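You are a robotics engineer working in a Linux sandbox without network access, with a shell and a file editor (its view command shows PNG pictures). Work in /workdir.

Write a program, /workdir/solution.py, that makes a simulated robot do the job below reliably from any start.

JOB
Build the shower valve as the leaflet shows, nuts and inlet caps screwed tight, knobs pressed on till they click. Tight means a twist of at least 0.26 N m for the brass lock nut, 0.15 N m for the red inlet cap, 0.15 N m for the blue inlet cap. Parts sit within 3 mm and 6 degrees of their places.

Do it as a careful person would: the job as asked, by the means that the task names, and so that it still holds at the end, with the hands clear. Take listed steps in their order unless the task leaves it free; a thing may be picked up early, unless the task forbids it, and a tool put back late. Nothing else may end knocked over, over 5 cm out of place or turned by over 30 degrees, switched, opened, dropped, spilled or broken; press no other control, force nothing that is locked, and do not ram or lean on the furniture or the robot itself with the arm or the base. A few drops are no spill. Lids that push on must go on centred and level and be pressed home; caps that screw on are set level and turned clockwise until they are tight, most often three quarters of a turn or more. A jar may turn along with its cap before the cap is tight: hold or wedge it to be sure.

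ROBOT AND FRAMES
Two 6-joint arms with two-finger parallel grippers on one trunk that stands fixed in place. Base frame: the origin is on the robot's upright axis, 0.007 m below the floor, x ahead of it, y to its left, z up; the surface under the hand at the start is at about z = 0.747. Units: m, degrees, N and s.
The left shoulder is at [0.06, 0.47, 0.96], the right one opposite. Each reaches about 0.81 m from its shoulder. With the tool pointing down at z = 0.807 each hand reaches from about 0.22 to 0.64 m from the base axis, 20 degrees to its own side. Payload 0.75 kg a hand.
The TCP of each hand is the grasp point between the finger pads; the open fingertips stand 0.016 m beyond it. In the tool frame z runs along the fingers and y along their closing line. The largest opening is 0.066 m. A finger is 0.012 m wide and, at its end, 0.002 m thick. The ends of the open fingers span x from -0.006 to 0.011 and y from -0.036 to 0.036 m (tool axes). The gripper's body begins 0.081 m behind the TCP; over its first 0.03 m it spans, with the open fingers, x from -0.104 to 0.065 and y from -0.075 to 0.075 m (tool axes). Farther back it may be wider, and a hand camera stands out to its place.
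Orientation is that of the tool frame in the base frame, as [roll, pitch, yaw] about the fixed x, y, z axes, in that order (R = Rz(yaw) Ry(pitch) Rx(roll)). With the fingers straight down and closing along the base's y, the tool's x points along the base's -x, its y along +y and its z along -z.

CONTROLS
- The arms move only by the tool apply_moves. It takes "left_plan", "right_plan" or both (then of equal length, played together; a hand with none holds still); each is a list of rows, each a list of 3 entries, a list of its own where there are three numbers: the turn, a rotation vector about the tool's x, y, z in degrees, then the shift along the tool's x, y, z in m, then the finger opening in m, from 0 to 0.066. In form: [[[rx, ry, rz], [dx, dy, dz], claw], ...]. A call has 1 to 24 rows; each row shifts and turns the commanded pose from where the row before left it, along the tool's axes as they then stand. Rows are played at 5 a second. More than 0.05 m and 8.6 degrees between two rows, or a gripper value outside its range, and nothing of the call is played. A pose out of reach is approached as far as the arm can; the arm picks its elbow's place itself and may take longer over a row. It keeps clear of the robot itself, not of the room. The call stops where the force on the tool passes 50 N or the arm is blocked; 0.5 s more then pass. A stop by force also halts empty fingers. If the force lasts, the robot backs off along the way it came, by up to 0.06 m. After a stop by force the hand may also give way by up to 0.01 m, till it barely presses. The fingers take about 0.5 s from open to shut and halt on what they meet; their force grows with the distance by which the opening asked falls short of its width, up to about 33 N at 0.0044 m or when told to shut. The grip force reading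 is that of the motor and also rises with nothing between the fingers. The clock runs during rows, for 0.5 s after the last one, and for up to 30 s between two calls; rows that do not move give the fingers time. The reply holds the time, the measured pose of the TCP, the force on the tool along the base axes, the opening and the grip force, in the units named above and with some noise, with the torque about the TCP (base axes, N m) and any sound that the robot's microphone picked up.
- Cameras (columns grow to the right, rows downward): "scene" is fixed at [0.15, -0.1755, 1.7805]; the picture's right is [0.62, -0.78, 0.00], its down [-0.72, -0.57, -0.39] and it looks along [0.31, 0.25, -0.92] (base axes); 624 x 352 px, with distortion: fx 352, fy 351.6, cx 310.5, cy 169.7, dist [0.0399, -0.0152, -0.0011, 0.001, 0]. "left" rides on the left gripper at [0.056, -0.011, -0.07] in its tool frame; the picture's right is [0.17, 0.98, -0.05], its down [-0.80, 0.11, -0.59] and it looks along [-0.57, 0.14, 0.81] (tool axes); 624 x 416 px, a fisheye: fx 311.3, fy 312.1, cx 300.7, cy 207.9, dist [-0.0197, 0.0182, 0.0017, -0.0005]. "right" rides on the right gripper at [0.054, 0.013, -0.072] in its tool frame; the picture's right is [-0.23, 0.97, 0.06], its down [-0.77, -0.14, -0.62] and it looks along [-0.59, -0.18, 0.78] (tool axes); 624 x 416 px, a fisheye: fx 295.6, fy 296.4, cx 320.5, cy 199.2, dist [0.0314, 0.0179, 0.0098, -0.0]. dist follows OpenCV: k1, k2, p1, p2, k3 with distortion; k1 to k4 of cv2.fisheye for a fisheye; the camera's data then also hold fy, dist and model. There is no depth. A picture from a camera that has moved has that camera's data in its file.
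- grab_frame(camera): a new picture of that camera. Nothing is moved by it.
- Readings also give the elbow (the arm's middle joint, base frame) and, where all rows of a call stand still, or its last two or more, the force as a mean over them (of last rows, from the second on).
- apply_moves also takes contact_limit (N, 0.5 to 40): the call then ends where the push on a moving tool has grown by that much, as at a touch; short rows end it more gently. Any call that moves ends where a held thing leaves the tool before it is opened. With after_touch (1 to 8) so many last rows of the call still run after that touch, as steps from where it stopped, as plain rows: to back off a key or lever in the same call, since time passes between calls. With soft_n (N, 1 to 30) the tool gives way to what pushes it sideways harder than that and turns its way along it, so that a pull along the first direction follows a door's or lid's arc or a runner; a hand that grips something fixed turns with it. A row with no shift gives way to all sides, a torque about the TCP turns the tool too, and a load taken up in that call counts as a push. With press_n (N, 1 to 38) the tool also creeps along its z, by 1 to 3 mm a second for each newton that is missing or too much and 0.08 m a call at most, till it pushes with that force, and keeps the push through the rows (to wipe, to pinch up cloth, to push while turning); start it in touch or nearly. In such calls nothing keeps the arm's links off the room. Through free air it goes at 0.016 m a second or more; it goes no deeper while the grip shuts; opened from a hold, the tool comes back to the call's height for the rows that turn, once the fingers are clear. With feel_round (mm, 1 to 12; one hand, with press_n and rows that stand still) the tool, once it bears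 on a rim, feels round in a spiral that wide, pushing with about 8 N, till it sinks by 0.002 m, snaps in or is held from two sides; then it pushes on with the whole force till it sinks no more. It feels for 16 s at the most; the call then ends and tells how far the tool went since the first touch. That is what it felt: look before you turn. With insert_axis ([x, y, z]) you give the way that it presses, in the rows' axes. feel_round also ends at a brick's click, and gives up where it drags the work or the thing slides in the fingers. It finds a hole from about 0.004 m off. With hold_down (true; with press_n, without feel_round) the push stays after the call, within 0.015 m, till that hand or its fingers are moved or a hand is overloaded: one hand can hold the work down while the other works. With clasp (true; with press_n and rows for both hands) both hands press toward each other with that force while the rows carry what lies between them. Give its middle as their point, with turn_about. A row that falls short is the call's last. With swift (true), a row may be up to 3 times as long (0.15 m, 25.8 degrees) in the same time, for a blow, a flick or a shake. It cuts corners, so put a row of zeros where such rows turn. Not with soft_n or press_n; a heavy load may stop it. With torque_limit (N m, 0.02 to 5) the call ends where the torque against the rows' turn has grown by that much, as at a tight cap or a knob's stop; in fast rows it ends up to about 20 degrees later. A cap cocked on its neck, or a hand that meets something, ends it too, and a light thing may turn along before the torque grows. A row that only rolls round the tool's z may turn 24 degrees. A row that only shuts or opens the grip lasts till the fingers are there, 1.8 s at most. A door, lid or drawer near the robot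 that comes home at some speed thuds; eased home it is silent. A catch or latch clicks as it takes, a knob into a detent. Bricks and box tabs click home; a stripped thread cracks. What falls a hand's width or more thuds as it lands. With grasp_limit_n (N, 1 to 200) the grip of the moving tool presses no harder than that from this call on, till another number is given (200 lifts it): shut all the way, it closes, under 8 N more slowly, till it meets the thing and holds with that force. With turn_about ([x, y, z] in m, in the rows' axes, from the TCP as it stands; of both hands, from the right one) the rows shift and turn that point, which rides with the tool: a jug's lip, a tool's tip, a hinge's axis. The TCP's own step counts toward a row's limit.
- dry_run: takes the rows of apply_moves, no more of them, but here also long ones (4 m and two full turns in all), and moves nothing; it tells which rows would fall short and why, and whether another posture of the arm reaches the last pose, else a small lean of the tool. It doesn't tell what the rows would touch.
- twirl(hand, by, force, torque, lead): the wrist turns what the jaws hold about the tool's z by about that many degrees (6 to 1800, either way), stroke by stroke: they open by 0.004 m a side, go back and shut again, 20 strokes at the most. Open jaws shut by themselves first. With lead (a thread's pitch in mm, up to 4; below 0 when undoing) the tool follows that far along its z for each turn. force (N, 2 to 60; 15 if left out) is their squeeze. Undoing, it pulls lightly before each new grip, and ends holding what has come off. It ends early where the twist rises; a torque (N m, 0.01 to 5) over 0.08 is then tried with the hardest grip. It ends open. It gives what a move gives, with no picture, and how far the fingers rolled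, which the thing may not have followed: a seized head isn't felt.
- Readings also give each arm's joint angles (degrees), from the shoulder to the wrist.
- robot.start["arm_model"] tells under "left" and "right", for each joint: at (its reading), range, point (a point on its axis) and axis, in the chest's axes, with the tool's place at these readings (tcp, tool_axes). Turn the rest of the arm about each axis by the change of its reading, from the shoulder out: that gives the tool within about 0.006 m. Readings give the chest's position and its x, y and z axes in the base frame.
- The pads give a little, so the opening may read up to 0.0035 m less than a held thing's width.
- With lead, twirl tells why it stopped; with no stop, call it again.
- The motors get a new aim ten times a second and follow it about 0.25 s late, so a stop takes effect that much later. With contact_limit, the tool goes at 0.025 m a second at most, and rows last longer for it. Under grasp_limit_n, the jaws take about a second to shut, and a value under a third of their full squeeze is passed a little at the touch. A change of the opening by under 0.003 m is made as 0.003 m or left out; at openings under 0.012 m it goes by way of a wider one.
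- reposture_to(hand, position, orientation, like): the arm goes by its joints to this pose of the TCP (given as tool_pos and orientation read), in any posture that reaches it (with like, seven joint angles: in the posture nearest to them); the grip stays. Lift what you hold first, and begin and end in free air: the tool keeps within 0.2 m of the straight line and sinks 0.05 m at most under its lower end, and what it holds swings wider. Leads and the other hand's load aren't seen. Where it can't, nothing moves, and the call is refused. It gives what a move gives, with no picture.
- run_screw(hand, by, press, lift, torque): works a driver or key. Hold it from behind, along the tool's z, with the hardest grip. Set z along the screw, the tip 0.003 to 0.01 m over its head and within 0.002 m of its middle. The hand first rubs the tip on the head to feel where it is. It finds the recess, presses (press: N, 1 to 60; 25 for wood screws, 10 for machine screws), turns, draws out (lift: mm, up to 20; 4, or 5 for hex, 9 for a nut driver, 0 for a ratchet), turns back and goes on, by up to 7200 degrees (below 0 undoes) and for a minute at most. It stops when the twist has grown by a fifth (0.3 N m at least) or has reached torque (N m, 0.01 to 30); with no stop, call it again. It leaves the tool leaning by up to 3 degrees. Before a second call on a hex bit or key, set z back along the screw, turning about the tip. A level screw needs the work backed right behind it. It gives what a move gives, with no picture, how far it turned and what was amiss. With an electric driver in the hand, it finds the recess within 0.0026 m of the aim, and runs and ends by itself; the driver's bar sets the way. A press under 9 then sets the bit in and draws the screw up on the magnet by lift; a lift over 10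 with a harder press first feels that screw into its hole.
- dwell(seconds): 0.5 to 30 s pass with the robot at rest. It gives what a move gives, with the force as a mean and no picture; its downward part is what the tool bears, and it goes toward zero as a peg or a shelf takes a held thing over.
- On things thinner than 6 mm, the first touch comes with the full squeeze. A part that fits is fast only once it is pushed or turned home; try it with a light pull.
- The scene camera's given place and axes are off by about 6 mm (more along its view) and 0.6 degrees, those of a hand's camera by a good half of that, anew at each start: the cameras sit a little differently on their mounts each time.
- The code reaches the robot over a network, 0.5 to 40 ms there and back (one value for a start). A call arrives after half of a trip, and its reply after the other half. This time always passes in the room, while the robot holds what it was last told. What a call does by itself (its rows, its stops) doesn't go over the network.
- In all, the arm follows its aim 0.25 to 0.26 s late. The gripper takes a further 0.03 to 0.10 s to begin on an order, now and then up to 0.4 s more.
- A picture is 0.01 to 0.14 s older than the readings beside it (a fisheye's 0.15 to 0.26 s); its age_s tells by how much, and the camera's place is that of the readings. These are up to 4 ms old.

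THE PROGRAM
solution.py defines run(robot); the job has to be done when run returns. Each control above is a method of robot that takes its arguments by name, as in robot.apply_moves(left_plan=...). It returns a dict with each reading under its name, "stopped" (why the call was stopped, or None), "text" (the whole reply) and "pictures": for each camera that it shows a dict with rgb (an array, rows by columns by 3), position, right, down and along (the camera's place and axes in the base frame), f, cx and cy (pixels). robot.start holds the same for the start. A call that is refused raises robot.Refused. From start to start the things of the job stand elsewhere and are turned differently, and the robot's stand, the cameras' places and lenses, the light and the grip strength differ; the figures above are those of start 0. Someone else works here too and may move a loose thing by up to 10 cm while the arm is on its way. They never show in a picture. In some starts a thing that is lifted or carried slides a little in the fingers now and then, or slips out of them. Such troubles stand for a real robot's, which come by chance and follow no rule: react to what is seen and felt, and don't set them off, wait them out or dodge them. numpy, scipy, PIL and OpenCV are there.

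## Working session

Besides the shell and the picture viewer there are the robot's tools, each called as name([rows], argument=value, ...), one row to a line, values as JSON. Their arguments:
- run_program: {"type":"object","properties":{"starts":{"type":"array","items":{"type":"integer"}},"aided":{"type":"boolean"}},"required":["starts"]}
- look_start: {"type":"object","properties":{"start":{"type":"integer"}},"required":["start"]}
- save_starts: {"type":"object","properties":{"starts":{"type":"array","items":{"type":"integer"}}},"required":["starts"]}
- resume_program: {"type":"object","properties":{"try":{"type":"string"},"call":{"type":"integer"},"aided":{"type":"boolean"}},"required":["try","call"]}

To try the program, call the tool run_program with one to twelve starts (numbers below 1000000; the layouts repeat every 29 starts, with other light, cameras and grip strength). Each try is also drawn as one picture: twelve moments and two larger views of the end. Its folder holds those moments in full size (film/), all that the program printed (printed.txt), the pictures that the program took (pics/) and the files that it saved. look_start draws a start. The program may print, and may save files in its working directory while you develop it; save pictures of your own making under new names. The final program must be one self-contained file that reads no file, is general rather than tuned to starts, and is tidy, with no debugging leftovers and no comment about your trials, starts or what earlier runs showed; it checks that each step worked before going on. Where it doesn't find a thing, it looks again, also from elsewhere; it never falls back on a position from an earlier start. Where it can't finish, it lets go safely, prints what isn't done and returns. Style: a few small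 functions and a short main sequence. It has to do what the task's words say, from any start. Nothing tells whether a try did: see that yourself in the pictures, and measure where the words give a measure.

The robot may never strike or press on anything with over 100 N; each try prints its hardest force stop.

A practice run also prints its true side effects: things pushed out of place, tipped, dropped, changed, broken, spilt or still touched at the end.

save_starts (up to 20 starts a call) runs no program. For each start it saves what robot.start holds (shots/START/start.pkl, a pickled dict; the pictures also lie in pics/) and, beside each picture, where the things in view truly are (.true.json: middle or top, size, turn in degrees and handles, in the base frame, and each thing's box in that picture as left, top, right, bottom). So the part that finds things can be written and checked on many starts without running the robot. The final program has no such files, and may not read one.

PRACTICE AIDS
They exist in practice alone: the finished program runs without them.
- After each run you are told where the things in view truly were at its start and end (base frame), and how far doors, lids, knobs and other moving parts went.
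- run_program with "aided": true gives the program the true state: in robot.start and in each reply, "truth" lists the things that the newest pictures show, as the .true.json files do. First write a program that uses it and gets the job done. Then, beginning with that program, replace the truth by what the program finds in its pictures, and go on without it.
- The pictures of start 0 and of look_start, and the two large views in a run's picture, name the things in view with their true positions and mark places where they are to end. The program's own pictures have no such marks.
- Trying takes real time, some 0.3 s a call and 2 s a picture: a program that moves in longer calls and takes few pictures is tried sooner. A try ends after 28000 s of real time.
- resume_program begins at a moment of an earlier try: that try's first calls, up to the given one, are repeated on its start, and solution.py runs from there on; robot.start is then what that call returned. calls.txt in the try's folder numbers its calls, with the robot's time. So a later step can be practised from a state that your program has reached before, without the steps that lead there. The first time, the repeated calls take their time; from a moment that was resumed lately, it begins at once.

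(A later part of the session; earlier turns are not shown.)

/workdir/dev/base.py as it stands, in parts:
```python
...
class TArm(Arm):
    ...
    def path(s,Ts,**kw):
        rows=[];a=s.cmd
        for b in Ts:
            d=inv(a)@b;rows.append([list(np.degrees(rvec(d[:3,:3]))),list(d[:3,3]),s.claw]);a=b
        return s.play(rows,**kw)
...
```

run_program(starts=[100,101,102,103,104,105,106,107,108,109,110,111], aided=false)

```text
start 100: the program ran to its end; ended at 2825 s after 1897 calls; force stops 0; side effects: none; picture: runs/039_start100/film.png
truly, at the start (base frame, m): shower valve body middle [0.43, 0.037, 0.775], turned -135.0 degrees; flow cartridge middle [0.533, 0.339, 0.794], turned -91.0 degrees; chrome sleeve middle [0.545, -0.134, 0.778], turned 61.0 degrees; trim ring middle [0.368, -0.171, 0.759], turned 25.0 degrees; thermostat cartridge middle [0.661, 0.442, 0.785], turned -157.0 degrees; chrome sleeve middle [0.56, -0.231, 0.778], turned -127.0 degrees; trim ring middle [0.38, -0.266, 0.759], turned 6.0 degrees; flow cartridge middle [0.628, 0.372, 0.785], turned -97.0 degrees; chrome sleeve middle [0.622, -0.3, 0.778], turned 148.0 degrees; trim ring middle [0.408, -0.34, 0.759], turned -5.0 degrees; temperature stop ring middle [0.436, 0.226, 0.759], turned 52.0 degrees; inlet strainer middle [0.393, 0.429, 0.775], turned 116.0 degrees; inlet strainer middle [0.331, 0.267, 0.775], turned -91.0 degrees; brass lock nut middle [0.48, 0.412, 0.762], turned 7.0 degrees; flow knob middle [0.476, -0.269, 0.768], turned 139.0 degrees; brass lock nut middle [0.387, 0.314, 0.762], turned -117.0 degrees
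truly, at the end (base frame, m): shower valve body middle [0.429, 0.037, 0.775], turned -136.0 degrees; flow cartridge middle [0.391, -0.028, 0.805], turned -132.0 degrees; chrome sleeve middle [0.495, 0.072, 0.805], turned 46.0 degrees; trim ring middle [0.496, 0.072, 0.809], turned 94.0 degrees; thermostat cartridge middle [0.443, 0.022, 0.805], turned 157.0 degrees; chrome sleeve middle [0.444, 0.022, 0.805], turned -98.0 degrees; trim ring middle [0.444, 0.022, 0.809], turned -45.0 degrees; flow cartridge middle [0.495, 0.072, 0.805], turned -131.0 degrees; chrome sleeve middle [0.392, -0.028, 0.805], turned -175.0 degrees; trim ring middle [0.393, -0.028, 0.809], turned 28.0 degrees; temperature stop ring middle [0.444, 0.022, 0.818], turned 37.0 degrees; brass lock nut middle [0.443, 0.022, 0.804], turned -81.0 degrees; flow knob middle [0.495, 0.072, 0.845], turned 74.0 degrees; brass lock nut middle [0.495, 0.072, 0.804], turned 177.0 degrees; temperature knob middle [0.443, 0.022, 0.849], turned 165.0 degrees; brass lock nut middle [0.391, -0.028, 0.804], turned -127.0 degrees

start 101: the program ran to its end; ended at 2756 s after 1870 calls; force stops 0; side effects: none; picture: runs/039_start101/film.png
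truly, at the start (base frame, m): shower valve body middle [0.37, -0.02, 0.769], turned -164.0 degrees; flow cartridge middle [0.513, 0.301, 0.788], turned -7.0 degrees; chrome sleeve middle [0.356, -0.279, 0.772], turned 142.0 degrees; trim ring middle [0.311, -0.196, 0.753], turned 150.0 degrees; thermostat cartridge middle [0.63, 0.234, 0.779], turned -142.0 degrees; chrome sleeve middle [0.563, -0.322, 0.762], turned 178.0 degrees; trim ring middle [0.27, -0.268, 0.753], turned 97.0 degrees; flow cartridge middle [0.487, 0.249, 0.788], turned 18.0 degrees; chrome sleeve middle [0.51, -0.479, 0.762], turned -16.0 degrees; trim ring middle [0.257, -0.386, 0.753], turned -109.0 degrees; temperature stop ring middle [0.435, 0.171, 0.753], turned -44.0 degrees; inlet strainer middle [0.297, 0.346, 0.769], turned 136.0 degrees; inlet strainer middle [0.288, 0.373, 0.769], turned -31.0 degrees; brass lock nut middle [0.423, 0.337, 0.756], turned -141.0 degrees; flow knob middle [0.381, -0.195, 0.762], turned -113.0 degrees; brass lock nut middle [0.522, 0.396, 0.753], turned -29.0 degrees
truly, at the end (base frame, m): shower valve body middle [0.37, -0.018, 0.769], turned 158.0 degrees; flow cartridge middle [0.295, -0.009, 0.799], turned -77.0 degrees; chrome sleeve middle [0.43, -0.064, 0.8], turned 158.0 degrees; trim ring middle [0.43, -0.064, 0.803], turned 151.0 degrees; thermostat cartridge middle [0.362, -0.037, 0.799], turned 156.0 degrees; chrome sleeve middle [0.363, -0.037, 0.8], turned -174.0 degrees; trim ring middle [0.363, -0.036, 0.803], turned 68.0 degrees; flow cartridge middle [0.429, -0.064, 0.799], turned -33.0 degrees; chrome sleeve middle [0.296, -0.009, 0.8], turned 88.0 degrees; trim ring middle [0.296, -0.009, 0.803], turned -29.0 degrees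; temperature stop ring middle [0.362, -0.036, 0.812], turned -66.0 degrees; brass lock nut middle [0.362, -0.037, 0.798], turned 115.0 degrees; flow knob middle [0.429, -0.064, 0.84], turned -106.0 degrees; brass lock nut middle [0.295, -0.009, 0.798], turned 144.0 degrees; temperature knob middle [0.362, -0.037, 0.844], turned 109.0 degrees; brass lock nut middle [0.429, -0.064, 0.798], turned -129.0 degrees

start 102: the program ran to its end; ended at 2688 s after 1802 calls; force stops 0; side effects: none; picture: runs/039_start102/film.png
truly, at the start (base frame, m): shower valve body middle [0.353, 0.149, 0.768], turned 163.0 degrees; flow cartridge middle [0.528, 0.406, 0.786], turned -24.0 degrees; chrome sleeve middle [0.408, -0.044, 0.77], turned -137.0 degrees; trim ring middle [0.227, -0.05, 0.751], turned 65.0 degrees; thermostat cartridge middle [0.597, 0.358, 0.777], turned -150.0 degrees; chrome sleeve middle [0.422, -0.16, 0.77], turned -108.0 degrees; trim ring middle [0.264, -0.144, 0.751], turned -3.0 degrees; flow cartridge middle [0.605, 0.497, 0.777], turned 103.0 degrees; chrome sleeve middle [0.501, -0.24, 0.761], turned 3.0 degrees; trim ring middle [0.231, -0.228, 0.751], turned -163.0 degrees; temperature stop ring middle [0.315, 0.456, 0.752], turned 40.0 degrees; inlet strainer middle [0.272, 0.341, 0.768], turned -52.0 degrees; inlet strainer middle [0.321, 0.344, 0.768], turned 144.0 degrees; brass lock nut middle [0.406, 0.431, 0.754], turned -71.0 degrees; flow knob middle [0.344, -0.132, 0.761], turned 128.0 degrees; brass lock nut middle [0.334, 0.535, 0.75], turned -116.0 degrees
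truly, at the end (base frame, m): shower valve body middle [0.352, 0.152, 0.768], turned 162.0 degrees; chrome sleeve middle [0.414, 0.11, 0.798], turned -126.0 degrees; trim ring middle [0.414, 0.109, 0.802], turned 2.0 degrees; chrome sleeve middle [0.346, 0.132, 0.798], turned -134.0 degrees; trim ring middle [0.346, 0.131, 0.802], turned -130.0 degrees; flow cartridge middle [0.277, 0.154, 0.798], turned 43.0 degrees; chrome sleeve middle [0.277, 0.153, 0.798], turned 73.0 degrees; trim ring middle [0.277, 0.153, 0.802], turned 73.0 degrees; flow knob middle [0.414, 0.11, 0.838], turned 27.0 degrees; brass lock nut middle [0.277, 0.154, 0.796], turned -174.0 degrees; temperature knob middle [0.345, 0.132, 0.842], turned -87.0 degrees; flow knob middle [0.277, 0.154, 0.838], turned 132.0 degrees; red inlet cap middle [0.399, 0.178, 0.786], turned 121.0 degrees; blue inlet cap middle [0.328, 0.2, 0.786], turned -11.0 degrees; folded blue t-shirt middle [0.326, -0.496, 0.768], turned -95.0 degrees; folded teal t-shirt middle [0.324, -0.505, 0.747], turned -97.0 degrees

start 103: the program ran to its end; ended at 2991 s after 1903 calls; force stops 0; side effects: none; picture: runs/039_start103/film.png
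truly, at the start (base frame, m): shower valve body middle [0.421, 0.108, 0.768], turned -98.0 degrees; flow cartridge middle [0.542, 0.431, 0.785], turned 78.0 degrees; chrome sleeve middle [0.612, -0.108, 0.771], turned 97.0 degrees; trim ring middle [0.471, -0.061, 0.754], turned -28.0 degrees; thermostat cartridge middle [0.562, 0.536, 0.777], turned 64.0 degrees; chrome sleeve middle [0.703, -0.137, 0.762], turned 13.0 degrees; trim ring middle [0.443, -0.151, 0.754], turned 146.0 degrees; flow cartridge middle [0.678, 0.424, 0.777], turned 82.0 degrees; chrome sleeve middle [0.644, -0.301, 0.762], turned -172.0 degrees; trim ring middle [0.426, -0.259, 0.75], turned 146.0 degrees; temperature stop ring middle [0.373, 0.394, 0.754], turned 179.0 degrees; inlet strainer middle [0.327, 0.299, 0.76], turned -86.0 degrees; inlet strainer middle [0.571, 0.293, 0.76], turned 102.0 degrees; brass lock nut middle [0.444, 0.515, 0.756], turned -153.0 degrees; flow knob middle [0.527, -0.148, 0.762], turned -156.0 degrees; brass lock nut middle [0.458, 0.41, 0.756], turned 42.0 degrees
truly, at the end (base frame, m): shower valve body middle [0.416, 0.11, 0.768], turned -99.0 degrees; chrome sleeve middle [0.445, 0.173, 0.796], turned 116.0 degrees; trim ring middle [0.446, 0.172, 0.799], turned 22.0 degrees; trim ring middle [0.436, 0.107, 0.799], turned 114.0 degrees; chrome sleeve middle [0.426, 0.042, 0.796], turned -134.0 degrees; trim ring middle [0.426, 0.042, 0.799], turned -8.0 degrees; flow knob middle [0.445, 0.173, 0.833], turned -138.0 degrees; brass lock nut middle [0.425, 0.042, 0.795], turned 166.0 degrees; temperature knob middle [0.435, 0.107, 0.837], turned 131.0 degrees; flow knob middle [0.425, 0.042, 0.833], turned -121.0 degrees; red inlet cap middle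 [0.386, 0.149, 0.785], turned -53.0 degrees; blue inlet cap middle [0.376, 0.082, 0.785], turned 92.0 degrees; cartridge board middle [0.425, 0.415, 0.748], turned -99.0 degrees; folded blue t-shirt middle [0.613, -0.494, 0.771], turned -79.0 degrees; folded teal t-shirt middle [0.613, -0.503, 0.75], turned -82.0 degrees

start 104: the program ran to its end; ended at 3070 s after 1926 calls; force stops 0; side effects: none; picture: runs/039_start104/film.png
truly, at the start (base frame, m): shower valve body middle [0.424, 0.049, 0.763], turned -156.0 degrees; flow cartridge middle [0.489, 0.325, 0.772], turned -151.0 degrees; chrome sleeve middle [0.493, -0.109, 0.766], turned -143.0 degrees; trim ring middle [0.351, -0.177, 0.749], turned -26.0 degrees; thermostat cartridge middle [0.574, 0.348, 0.772], turned -84.0 degrees; chrome sleeve middle [0.657, -0.213, 0.757], turned -19.0 degrees; trim ring middle [0.358, -0.253, 0.749], turned -151.0 degrees; flow cartridge middle [0.432, 0.366, 0.78], turned -132.0 degrees; chrome sleeve middle [0.69, -0.356, 0.757], turned 55.0 degrees; trim ring middle [0.425, -0.379, 0.749], turned 69.0 degrees; temperature stop ring middle [0.236, 0.293, 0.748], turned 123.0 degrees; inlet strainer middle [0.353, 0.324, 0.763], turned -147.0 degrees; inlet strainer middle [0.238, 0.33, 0.763], turned -79.0 degrees; brass lock nut middle [0.401, 0.219, 0.751], turned 80.0 degrees; flow knob middle [0.425, -0.254, 0.757], turned -107.0 degrees; brass lock nut middle [0.369, 0.283, 0.751], turned -173.0 degrees
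truly, at the end (base frame, m): shower valve body middle [0.421, 0.052, 0.763], turned -156.0 degrees; flow cartridge middle [0.489, 0.061, 0.79], turned -174.0 degrees; chrome sleeve middle [0.489, 0.061, 0.791], turned 165.0 degrees; trim ring middle [0.489, 0.061, 0.794], turned 97.0 degrees; thermostat cartridge middle [0.429, 0.034, 0.79], turned -124.0 degrees; chrome sleeve middle [0.429, 0.035, 0.791], turned 12.0 degrees; trim ring middle [0.429, 0.035, 0.794], turned -74.0 degrees; flow cartridge middle [0.369, 0.008, 0.79], turned -177.0 degrees; chrome sleeve middle [0.369, 0.008, 0.791], turned 93.0 degrees; trim ring middle [0.37, 0.009, 0.794], turned 22.0 degrees; temperature stop ring middle [0.429, 0.034, 0.802], turned 116.0 degrees; brass lock nut middle [0.429, 0.034, 0.789], turned 154.0 degrees; flow knob middle [0.489, 0.061, 0.827], turned 163.0 degrees; brass lock nut middle [0.369, 0.008, 0.789], turned -111.0 degrees; temperature knob middle [0.429, 0.034, 0.831], turned 159.0 degrees; brass lock nut middle [0.489, 0.061, 0.789], turned -27.0 degrees
Trying again: the lock nut has slipped out of the fingers.
Trying again: the lock nut has slipped out of the fingers.
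Trying again: the stop ring no longer shows where it was.

start 105: the program ran to its end; ended at 2826 s after 1882 calls; force stops 0; side effects: none; picture: runs/039_start105/film.png
truly, at the start (base frame, m): shower valve body middle [0.344, 0.028, 0.762], turned -135.0 degrees; flow cartridge middle [0.555, 0.307, 0.771], turned -109.0 degrees; chrome sleeve middle [0.397, -0.338, 0.764], turned -127.0 degrees; trim ring middle [0.281, -0.146, 0.746], turned -64.0 degrees; thermostat cartridge middle [0.634, 0.323, 0.771], turned -169.0 degrees; chrome sleeve middle [0.545, -0.31, 0.755], turned 158.0 degrees; trim ring middle [0.264, -0.251, 0.746], turned 14.0 degrees; flow cartridge middle [0.529, 0.188, 0.771], turned 41.0 degrees; chrome sleeve middle [0.512, -0.404, 0.755], turned -62.0 degrees; trim ring middle [0.265, -0.326, 0.746], turned -137.0 degrees; temperature stop ring middle [0.303, 0.338, 0.746], turned 36.0 degrees; inlet strainer middle [0.39, 0.327, 0.762], turned 79.0 degrees; inlet strainer middle [0.354, 0.284, 0.762], turned 64.0 degrees; brass lock nut middle [0.294, 0.269, 0.749], turned 149.0 degrees; flow knob middle [0.375, -0.227, 0.755], turned 71.0 degrees; brass lock nut middle [0.445, 0.318, 0.749], turned -177.0 degrees
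truly, at the end (base frame, m): shower valve body middle [0.341, 0.033, 0.762], turned -136.0 degrees; flow cartridge middle [0.404, 0.067, 0.79], turned -141.0 degrees; chrome sleeve middle [0.404, 0.067, 0.791], turned -35.0 degrees; trim ring middle [0.405, 0.067, 0.794], turned 167.0 degrees; thermostat cartridge middle [0.354, 0.018, 0.79], turned 151.0 degrees; chrome sleeve middle [0.355, 0.019, 0.791], turned -160.0 degrees; trim ring middle [0.354, 0.02, 0.794], turned 166.0 degrees; flow cartridge middle [0.305, -0.03, 0.79], turned 9.0 degrees; chrome sleeve middle [0.306, -0.03, 0.791], turned -10.0 degrees; trim ring middle [0.306, -0.029, 0.794], turned -110.0 degrees; temperature stop ring middle [0.355, 0.018, 0.802], turned 7.0 degrees; brass lock nut middle [0.305, -0.03, 0.789], turned -2.0 degrees; flow knob middle [0.305, -0.03, 0.829], turned 95.0 degrees; brass lock nut middle [0.354, 0.018, 0.789], turned 35.0 degrees; temperature knob middle [0.354, 0.018, 0.833], turned 104.0 degrees; brass lock nut middle [0.404, 0.067, 0.789], turned 60.0 degrees

start 106: the program ran to its end; ended at 2972 s after 1924 calls; force stops 0; side effects: none; picture: runs/039_start106/film.png
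truly, at the start (base frame, m): shower valve body middle [0.458, 0.107, 0.778], turned -178.0 degrees; flow cartridge middle [0.634, 0.312, 0.797], turned -115.0 degrees; chrome sleeve middle [0.709, -0.274, 0.771], turned 177.0 degrees; trim ring middle [0.395, -0.096, 0.762], turned 58.0 degrees; thermostat cartridge middle [0.619, 0.395, 0.797], turned 28.0 degrees; chrome sleeve middle [0.602, -0.164, 0.781], turned -50.0 degrees; trim ring middle [0.394, -0.182, 0.762], turned -51.0 degrees; flow cartridge middle [0.782, 0.415, 0.787], turned 145.0 degrees; chrome sleeve middle [0.564, -0.319, 0.781], turned -7.0 degrees; trim ring middle [0.423, -0.306, 0.762], turned -125.0 degrees; temperature stop ring middle [0.537, 0.31, 0.762], turned 37.0 degrees; inlet strainer middle [0.454, 0.262, 0.778], turned 155.0 degrees; inlet strainer middle [0.456, 0.405, 0.778], turned -63.0 degrees; brass lock nut middle [0.516, 0.437, 0.765], turned -101.0 degrees; flow knob middle [0.487, -0.127, 0.771], turned -144.0 degrees; brass lock nut middle [0.403, 0.26, 0.765], turned -103.0 degrees
truly, at the end (base frame, m): shower valve body middle [0.456, 0.106, 0.778], turned -179.0 degrees; flow cartridge middle [0.528, 0.087, 0.808], turned -142.0 degrees; chrome sleeve middle [0.384, 0.084, 0.808], turned -131.0 degrees; trim ring middle [0.528, 0.088, 0.812], turned 93.0 degrees; thermostat cartridge middle [0.456, 0.086, 0.808], turned -11.0 degrees; chrome sleeve middle [0.528, 0.088, 0.808], turned 36.0 degrees; trim ring middle [0.456, 0.084, 0.812], turned 163.0 degrees; flow cartridge middle [0.384, 0.084, 0.808], turned -172.0 degrees; chrome sleeve middle [0.456, 0.085, 0.808], turned 93.0 degrees; trim ring middle [0.384, 0.084, 0.812], turned 73.0 degrees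; temperature stop ring middle [0.456, 0.086, 0.821], turned -29.0 degrees; brass lock nut middle [0.384, 0.084, 0.807], turned -6.0 degrees; flow knob middle [0.528, 0.087, 0.848], turned -78.0 degrees; brass lock nut middle [0.528, 0.087, 0.807], turned 81.0 degrees; temperature knob middle [0.456, 0.086, 0.852], turned -111.0 degrees; brass lock nut middle [0.456, 0.086, 0.807], turned -130.0 degrees

start 107: the program ran to its end; ended at 1658 s after 938 calls; force stops 0; side effects: none; picture: runs/039_start107/film.png
truly, at the start (base frame, m): shower valve body middle [0.448, 0.101, 0.762], turned -168.0 degrees; flow cartridge middle [0.64, 0.402, 0.771], turned -148.0 degrees; chrome sleeve middle [0.523, -0.16, 0.765], turned 133.0 degrees; trim ring middle [0.322, -0.108, 0.747], turned 70.0 degrees; thermostat cartridge middle [0.496, 0.426, 0.779], turned -45.0 degrees; chrome sleeve middle [0.613, -0.236, 0.756], turned -161.0 degrees; trim ring middle [0.332, -0.186, 0.747], turned 3.0 degrees; flow cartridge middle [0.572, 0.321, 0.779], turned -154.0 degrees; chrome sleeve middle [0.526, -0.365, 0.756], turned 142.0 degrees; trim ring middle [0.326, -0.294, 0.747], turned 172.0 degrees; temperature stop ring middle [0.387, 0.422, 0.747], turned -25.0 degrees; inlet strainer middle [0.331, 0.47, 0.762], turned 68.0 degrees; inlet strainer middle [0.33, 0.499, 0.753], turned 21.0 degrees; brass lock nut middle [0.442, 0.474, 0.75], turned 45.0 degrees; flow knob middle [0.438, -0.192, 0.755], turned 36.0 degrees; brass lock nut middle [0.426, 0.348, 0.75], turned -3.0 degrees
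truly, at the end (base frame, m): shower valve body middle [0.448, 0.1, 0.762], turned -168.0 degrees; flow cartridge middle [0.64, 0.402, 0.771], turned -148.0 degrees; chrome sleeve middle [0.523, -0.16, 0.765], turned 133.0 degrees; trim ring middle [0.322, -0.108, 0.747], turned 70.0 degrees; thermostat cartridge middle [0.496, 0.426, 0.779], turned -45.0 degrees; chrome sleeve middle [0.613, -0.236, 0.756], turned -161.0 degrees; trim ring middle [0.332, -0.186, 0.747], turned 3.0 degrees; flow cartridge middle [0.572, 0.321, 0.779], turned -154.0 degrees; chrome sleeve middle [0.526, -0.365, 0.756], turned 142.0 degrees; trim ring middle [0.326, -0.294, 0.747], turned 172.0 degrees; temperature stop ring middle [0.387, 0.422, 0.747], turned -25.0 degrees; inlet strainer middle [0.474, 0.143, 0.767], turned 99.0 degrees; inlet strainer middle [0.408, 0.129, 0.767], turned -28.0 degrees; brass lock nut middle [0.442, 0.474, 0.75], turned 45.0 degrees; flow knob middle [0.438, -0.192, 0.755], turned 36.0 degrees; brass lock nut middle [0.426, 0.348, 0.75], turned -3.0 degrees
Trying again: the red cap does not go home.
Trying again: the red cap does not go home.
Trying again: the red cap does not go home.
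Trying again: the red cap does not go home.
Trying again: the red cap does not go home.
Trying again: the red cap does not go home.
Trying again: the red cap does not go home.
Trying again: the red cap does not go home.
Trying again: the red cap does not go home.
Stopped: the red cap is not fitted. Not done: red cap, blue cap, flow cartridge, thermostat cartridge, flow cartridge, lock nut, lock nut, lock nut, stop ring, sleeve, sleeve, sleeve, trim ring, trim ring, trim ring, flow knob, temperature knob, flow knob

start 108: the program ran to its end; ended at 2912 s after 1913 calls; force stops 0; side effects: none; picture: runs/039_start108/film.png
truly, at the start (base frame, m): shower valve body middle [0.472, -0.057, 0.776], turned -23.0 degrees; flow cartridge middle [0.662, 0.289, 0.785], turned -114.0 degrees; chrome sleeve middle [0.507, -0.322, 0.779], turned 6.0 degrees; trim ring middle [0.407, -0.225, 0.761], turned 23.0 degrees; thermostat cartridge middle [0.537, 0.254, 0.785], turned -140.0 degrees; chrome sleeve middle [0.715, -0.267, 0.77], turned -80.0 degrees; trim ring middle [0.439, -0.334, 0.761], turned 25.0 degrees; flow cartridge middle [0.492, 0.189, 0.794], turned -126.0 degrees; chrome sleeve middle [0.679, -0.481, 0.77], turned 126.0 degrees; trim ring middle [0.421, -0.401, 0.761], turned 57.0 degrees; temperature stop ring middle [0.306, 0.273, 0.761], turned -127.0 degrees; inlet strainer middle [0.288, 0.193, 0.776], turned 156.0 degrees; inlet strainer middle [0.346, 0.14, 0.776], turned -124.0 degrees; brass lock nut middle [0.4, 0.345, 0.763], turned 153.0 degrees; flow knob middle [0.502, -0.222, 0.769], turned 130.0 degrees; brass lock nut middle [0.454, 0.251, 0.763], turned -73.0 degrees
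truly, at the end (base frame, m): shower valve body middle [0.469, -0.061, 0.776], turned -22.0 degrees; flow cartridge middle [0.413, -0.017, 0.804], turned -153.0 degrees; chrome sleeve middle [0.54, -0.069, 0.805], turned 7.0 degrees; trim ring middle [0.54, -0.069, 0.808], turned 177.0 degrees; thermostat cartridge middle [0.476, -0.043, 0.804], turned 163.0 degrees; chrome sleeve middle [0.476, -0.043, 0.805], turned -16.0 degrees; trim ring middle [0.477, -0.043, 0.808], turned 1.0 degrees; flow cartridge middle [0.54, -0.069, 0.804], turned -41.0 degrees; chrome sleeve middle [0.414, -0.017, 0.805], turned 180.0 degrees; trim ring middle [0.414, -0.016, 0.808], turned -21.0 degrees; temperature stop ring middle [0.476, -0.044, 0.816], turned -16.0 degrees; brass lock nut middle [0.413, -0.018, 0.803], turned -179.0 degrees; flow knob middle [0.54, -0.069, 0.843], turned 111.0 degrees; brass lock nut middle [0.476, -0.043, 0.803], turned -3.0 degrees; temperature knob middle [0.476, -0.043, 0.847], turned -119.0 degrees; brass lock nut middle [0.54, -0.069, 0.803], turned 31.0 degrees

start 109: the program ran to its end; ended at 2983 s after 1947 calls; force stops 0; side effects: none; picture: runs/039_start109/film.png
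truly, at the start (base frame, m): shower valve body middle [0.372, 0.139, 0.78], turned -81.0 degrees; flow cartridge middle [0.461, 0.507, 0.799], turned 165.0 degrees; chrome sleeve middle [0.61, 0.0, 0.773], turned 19.0 degrees; trim ring middle [0.408, -0.098, 0.763], turned -167.0 degrees; thermostat cartridge middle [0.522, 0.491, 0.79], turned -124.0 degrees; chrome sleeve middle [0.672, -0.079, 0.773], turned 118.0 degrees; trim ring middle [0.425, -0.172, 0.763], turned -105.0 degrees; flow cartridge middle [0.53, 0.404, 0.79], turned -162.0 degrees; chrome sleeve middle [0.659, -0.264, 0.773], turned 140.0 degrees; trim ring middle [0.456, -0.238, 0.763], turned -153.0 degrees; temperature stop ring middle [0.343, 0.333, 0.764], turned -27.0 degrees; inlet strainer middle [0.327, 0.523, 0.78], turned -175.0 degrees; inlet strainer middle [0.286, 0.401, 0.78], turned -16.0 degrees; brass lock nut middle [0.241, 0.526, 0.766], turned -88.0 degrees; flow knob middle [0.485, -0.041, 0.773], turned 99.0 degrees; brass lock nut middle [0.247, 0.353, 0.766], turned -30.0 degrees
truly, at the end (base frame, m): shower valve body middle [0.369, 0.139, 0.78], turned -84.0 degrees; chrome sleeve middle [0.389, 0.142, 0.811], turned 91.0 degrees; trim ring middle [0.383, 0.214, 0.814], turned 124.0 degrees; thermostat cartridge middle [0.389, 0.141, 0.811], turned -171.0 degrees; chrome sleeve middle [0.382, 0.214, 0.811], turned 166.0 degrees; trim ring middle [0.39, 0.142, 0.814], turned 1.0 degrees; flow cartridge middle [0.397, 0.069, 0.811], turned 156.0 degrees; chrome sleeve middle [0.398, 0.069, 0.811], turned -180.0 degrees; trim ring middle [0.399, 0.07, 0.814], turned -45.0 degrees; temperature stop ring middle [0.389, 0.142, 0.823], turned -56.0 degrees;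 flow knob middle [0.381, 0.214, 0.852], turned 110.0 degrees; temperature knob middle [0.389, 0.141, 0.856], turned 83.0 degrees; flow knob middle [0.397, 0.069, 0.852], turned 107.0 degrees; red inlet cap middle [0.325, 0.172, 0.799], turned 125.0 degrees; blue inlet cap middle [0.333, 0.097, 0.799], turned 12.0 degrees; cartridge board middle [0.358, 0.442, 0.757], turned -83.0 degrees

start 110: the program ran to its end; ended at 3216 s after 2090 calls; force stops 0; side effects: none; picture: runs/039_start110/film.png
truly, at the start (base frame, m): shower valve body middle [0.443, 0.015, 0.767], turned -73.0 degrees; flow cartridge middle [0.496, 0.294, 0.786], turned 41.0 degrees; chrome sleeve middle [0.736, -0.253, 0.761], turned -94.0 degrees; trim ring middle [0.374, -0.197, 0.75], turned -160.0 degrees; thermostat cartridge middle [0.512, 0.416, 0.786], turned 70.0 degrees; chrome sleeve middle [0.579, -0.15, 0.769], turned -150.0 degrees; trim ring middle [0.4, -0.275, 0.75], turned 65.0 degrees; flow cartridge middle [0.619, 0.299, 0.747], turned -78.0 degrees; chrome sleeve middle [0.566, -0.339, 0.769], turned -67.0 degrees; trim ring middle [0.368, -0.412, 0.746], turned -85.0 degrees; temperature stop ring middle [0.383, 0.175, 0.751], turned 17.0 degrees; inlet strainer middle [0.5, 0.212, 0.767], turned 139.0 degrees; inlet strainer middle [0.308, 0.255, 0.767], turned -117.0 degrees; brass lock nut middle [0.436, 0.374, 0.754], turned -13.0 degrees; flow knob middle [0.477, -0.182, 0.759], turned 81.0 degrees; brass lock nut middle [0.427, 0.227, 0.754], turned 103.0 degrees
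truly, at the end (base frame, m): shower valve body middle [0.405, -0.006, 0.767], turned -123.0 degrees; flow cartridge middle [0.462, 0.044, 0.798], turned -24.0 degrees; chrome sleeve middle [0.383, -0.077, 0.798], turned 29.0 degrees; trim ring middle [0.463, 0.044, 0.802], turned 154.0 degrees; thermostat cartridge middle [0.423, -0.017, 0.798], turned -9.0 degrees; chrome sleeve middle [0.463, 0.044, 0.798], turned -139.0 degrees; trim ring middle [0.424, -0.016, 0.802], turned 86.0 degrees; chrome sleeve middle [0.423, -0.016, 0.798], turned 12.0 degrees; trim ring middle [0.384, -0.077, 0.802], turned -117.0 degrees; temperature stop ring middle [0.423, -0.017, 0.81], turned 6.0 degrees; brass lock nut middle [0.462, 0.044, 0.796], turned 12.0 degrees; flow knob middle [0.462, 0.044, 0.839], turned 69.0 degrees; brass lock nut middle [0.423, -0.017, 0.796], turned 167.0 degrees; temperature knob middle [0.423, -0.017, 0.843], turned 121.0 degrees; brass lock nut middle [0.383, -0.078, 0.796], turned -42.0 degrees; flow knob middle [0.383, -0.077, 0.839], turned 93.0 degrees
Trying again: the flow cartridge does not sit right.

start 111: the program ran to its end; ended at 3227 s after 2085 calls; force stops 0; side effects: none; picture: runs/039_start111/film.png
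truly, at the start (base frame, m): shower valve body middle [0.505, 0.073, 0.769], turned -169.0 degrees; flow cartridge middle [0.592, 0.221, 0.788], turned -65.0 degrees; chrome sleeve middle [0.612, -0.113, 0.771], turned -104.0 degrees; trim ring middle [0.449, -0.134, 0.752], turned -42.0 degrees; thermostat cartridge middle [0.628, 0.271, 0.788], turned -152.0 degrees; chrome sleeve middle [0.526, -0.129, 0.771], turned -16.0 degrees; trim ring middle [0.438, -0.22, 0.752], turned -135.0 degrees; flow cartridge middle [0.768, 0.332, 0.779], turned 113.0 degrees; chrome sleeve middle [0.703, -0.342, 0.763], turned 63.0 degrees; trim ring middle [0.431, -0.365, 0.748], turned 83.0 degrees; temperature stop ring middle [0.417, 0.267, 0.753], turned -70.0 degrees; inlet strainer middle [0.478, 0.286, 0.769], turned 56.0 degrees; inlet strainer middle [0.495, 0.229, 0.769], turned -175.0 degrees; brass lock nut middle [0.498, 0.449, 0.756], turned 89.0 degrees; flow knob middle [0.524, -0.216, 0.761], turned 77.0 degrees; brass lock nut middle [0.405, 0.33, 0.756], turned -170.0 degrees
truly, at the end (base frame, m): shower valve body middle [0.487, 0.086, 0.769], turned -163.0 degrees; flow cartridge middle [0.563, 0.087, 0.8], turned -68.0 degrees; chrome sleeve middle [0.493, 0.066, 0.8], turned -99.0 degrees; trim ring middle [0.563, 0.089, 0.804], turned -72.0 degrees; thermostat cartridge middle [0.493, 0.066, 0.8], turned -162.0 degrees; chrome sleeve middle [0.562, 0.088, 0.8], turned 19.0 degrees; trim ring middle [0.493, 0.065, 0.804], turned 170.0 degrees; flow cartridge middle [0.423, 0.045, 0.8], turned 141.0 degrees; chrome sleeve middle [0.423, 0.046, 0.8], turned 107.0 degrees; trim ring middle [0.423, 0.046, 0.804], turned -129.0 degrees; temperature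 stop ring middle [0.494, 0.066, 0.813], turned -86.0 degrees; flow knob middle [0.563, 0.087, 0.841], turned 151.0 degrees; temperature knob middle [0.493, 0.066, 0.845], turned 98.0 degrees; flow knob middle [0.423, 0.045, 0.841], turned 175.0 degrees; red inlet cap middle [0.511, 0.135, 0.788], turned -86.0 degrees; blue inlet cap middle [0.439, 0.113, 0.788], turned 160.0 degrees
```

View /workdir/runs/039_start107/film.png

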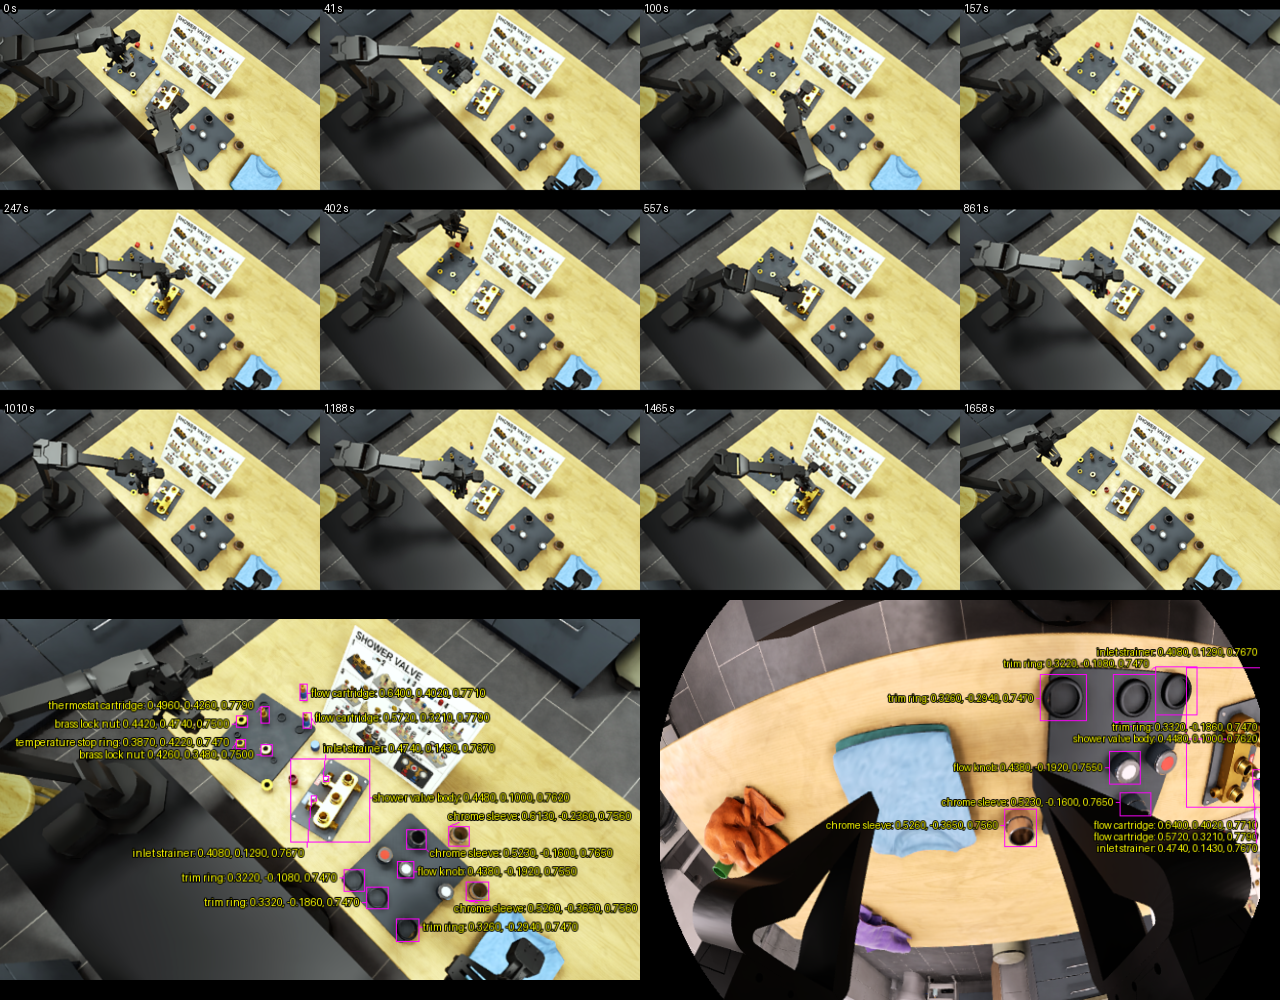

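```bash
cd /workdir && ls runs/039_start107 && ls runs/039_start107/pics | wc -l && ls runs/039_start107/pics | head -8 && ls runs/039_start107/pics | tail -4; grep -c grab_frame runs/039_start107/calls.txt
```

```text
calls.txt
film
film.png
pics
printed.txt
solution.py
322
000_left.json
000_left.png
000_right.json
000_right.png
000_scene.json
000_scene.png
005_left.json
005_left.png
982_left.json
982_left.png
997_left.json
997_left.png
158
```

```bash
cd /workdir && cat > dev/red.py <<'E'
import cv2,glob,sys,os,numpy as np
run=sys.argv[1];lo,hi=int(sys.argv[2]),int(sys.argv[3])
F=sorted(glob.glob(f'/workdir/runs/{run}/pics/*_left.png'),key=lambda f:int(os.path.basename(f).split('_')[0]))
T=[]
for f in F:
    n=int(os.path.basename(f).split('_')[0])
    if not lo<=n<=hi: continue
    im=cv2.imread(f);b,g,r=np.moveaxis(im.astype(np.float32),-1,0)
    m=cv2.blur(np.float32((r-g-np.maximum(g-b,0))/(r+20)>0.3),(15,15))
    y,x=np.unravel_index(m.argmax(),m.shape)
    k,lab,st,c=cv2.connectedComponentsWithStats(np.uint8(m>0.4))
    if k>1: x,y=c[1+st[1:,4].argmax()]
    t=cv2.resize(cv2.getRectSubPix(im,(100,100),(float(x),float(y))),None,fx=1.6,fy=1.6,interpolation=cv2.INTER_CUBIC)
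    cv2.putText(t,str(n),(2,12),0,0.45,(0,255,0),1);T.append(t)
T=T[:32]
while len(T)%8:T.append(T[0]*0)
cv2.imwrite('/workdir/tmp/a.png',np.vstack([np.hstack(T[i:i+8]) for i in range(0,len(T),8)]))
E
ls runs/039_start107/pics | grep png | sort -n | sed 's/_left.png/L/;s/_right.png/R/' | tr '\n' ' '; python dev/red.py 039_start107 200 460
```

```text
000L 000R 000_scene.png 005L 008L 012L 015L 019L 022L 026L 029L 033L 036L 040L 044L 047L 054R 058R 061R 065R 068R 072R 075R 079R 083R 086R 090R 093R 097R 100R 104R 107R 111R 114R 118R 123L 127L 130L 133L 137L 140L 143L 147L 150L 155L 158L 165L 168L 173L 193L 197L 200L 205L 208L 215L 218L 222L 243L 246L 249L 254L 258L 261L 264L 268L 274L 277L 292L 296L 300L 304L 311L 315L 319L 330L 340L 353L 370L 373L 376L 381L 385L 391L 397L 401L 411L 422L 435L 451L 454L 458L 462L 466L 472L 477L 481L 491L 502L 512L 529L 532L 535L 539L 543L 549L 554L 558L 569L 579L 593L 609L 613L 616L 620L 623L 626L 629L 633L 639L 645L 649L 663L 677L 694L 711L 714L 717L 726L 729L 733L 745L 759L 769L 782L 785L 788L 798L 801L 805L 816L 827L 838L 853L 856L 859L 866L 869L 873L 885L 898L 911L 926L 929L 933L 939L 942L 946L 957L 969L 982L 997L 
```

View /workdir/tmp/a.png

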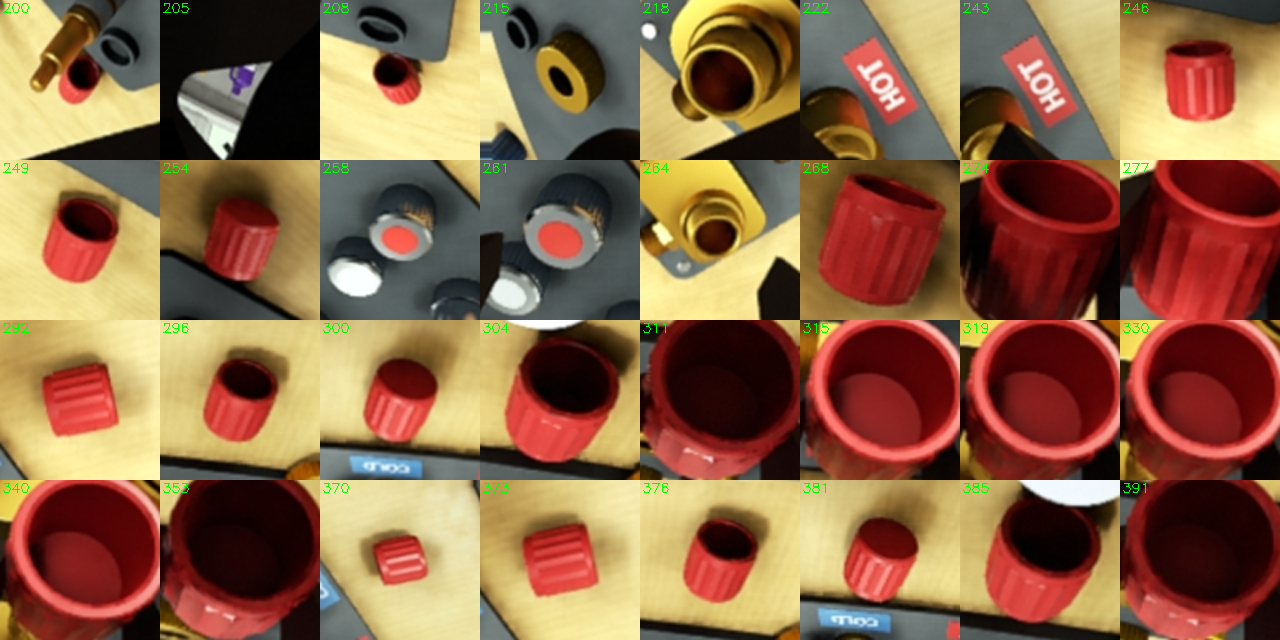

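save_starts(starts=[107,108,110])

```text
shots/107: start.pkl, pics/000_scene.true.json, pics/000_right.true.json, pics/000_left.true.json
shots/108: start.pkl, pics/000_scene.true.json, pics/000_right.true.json, pics/000_left.true.json
shots/110: start.pkl, pics/000_scene.true.json, pics/000_right.true.json, pics/000_left.true.json
```

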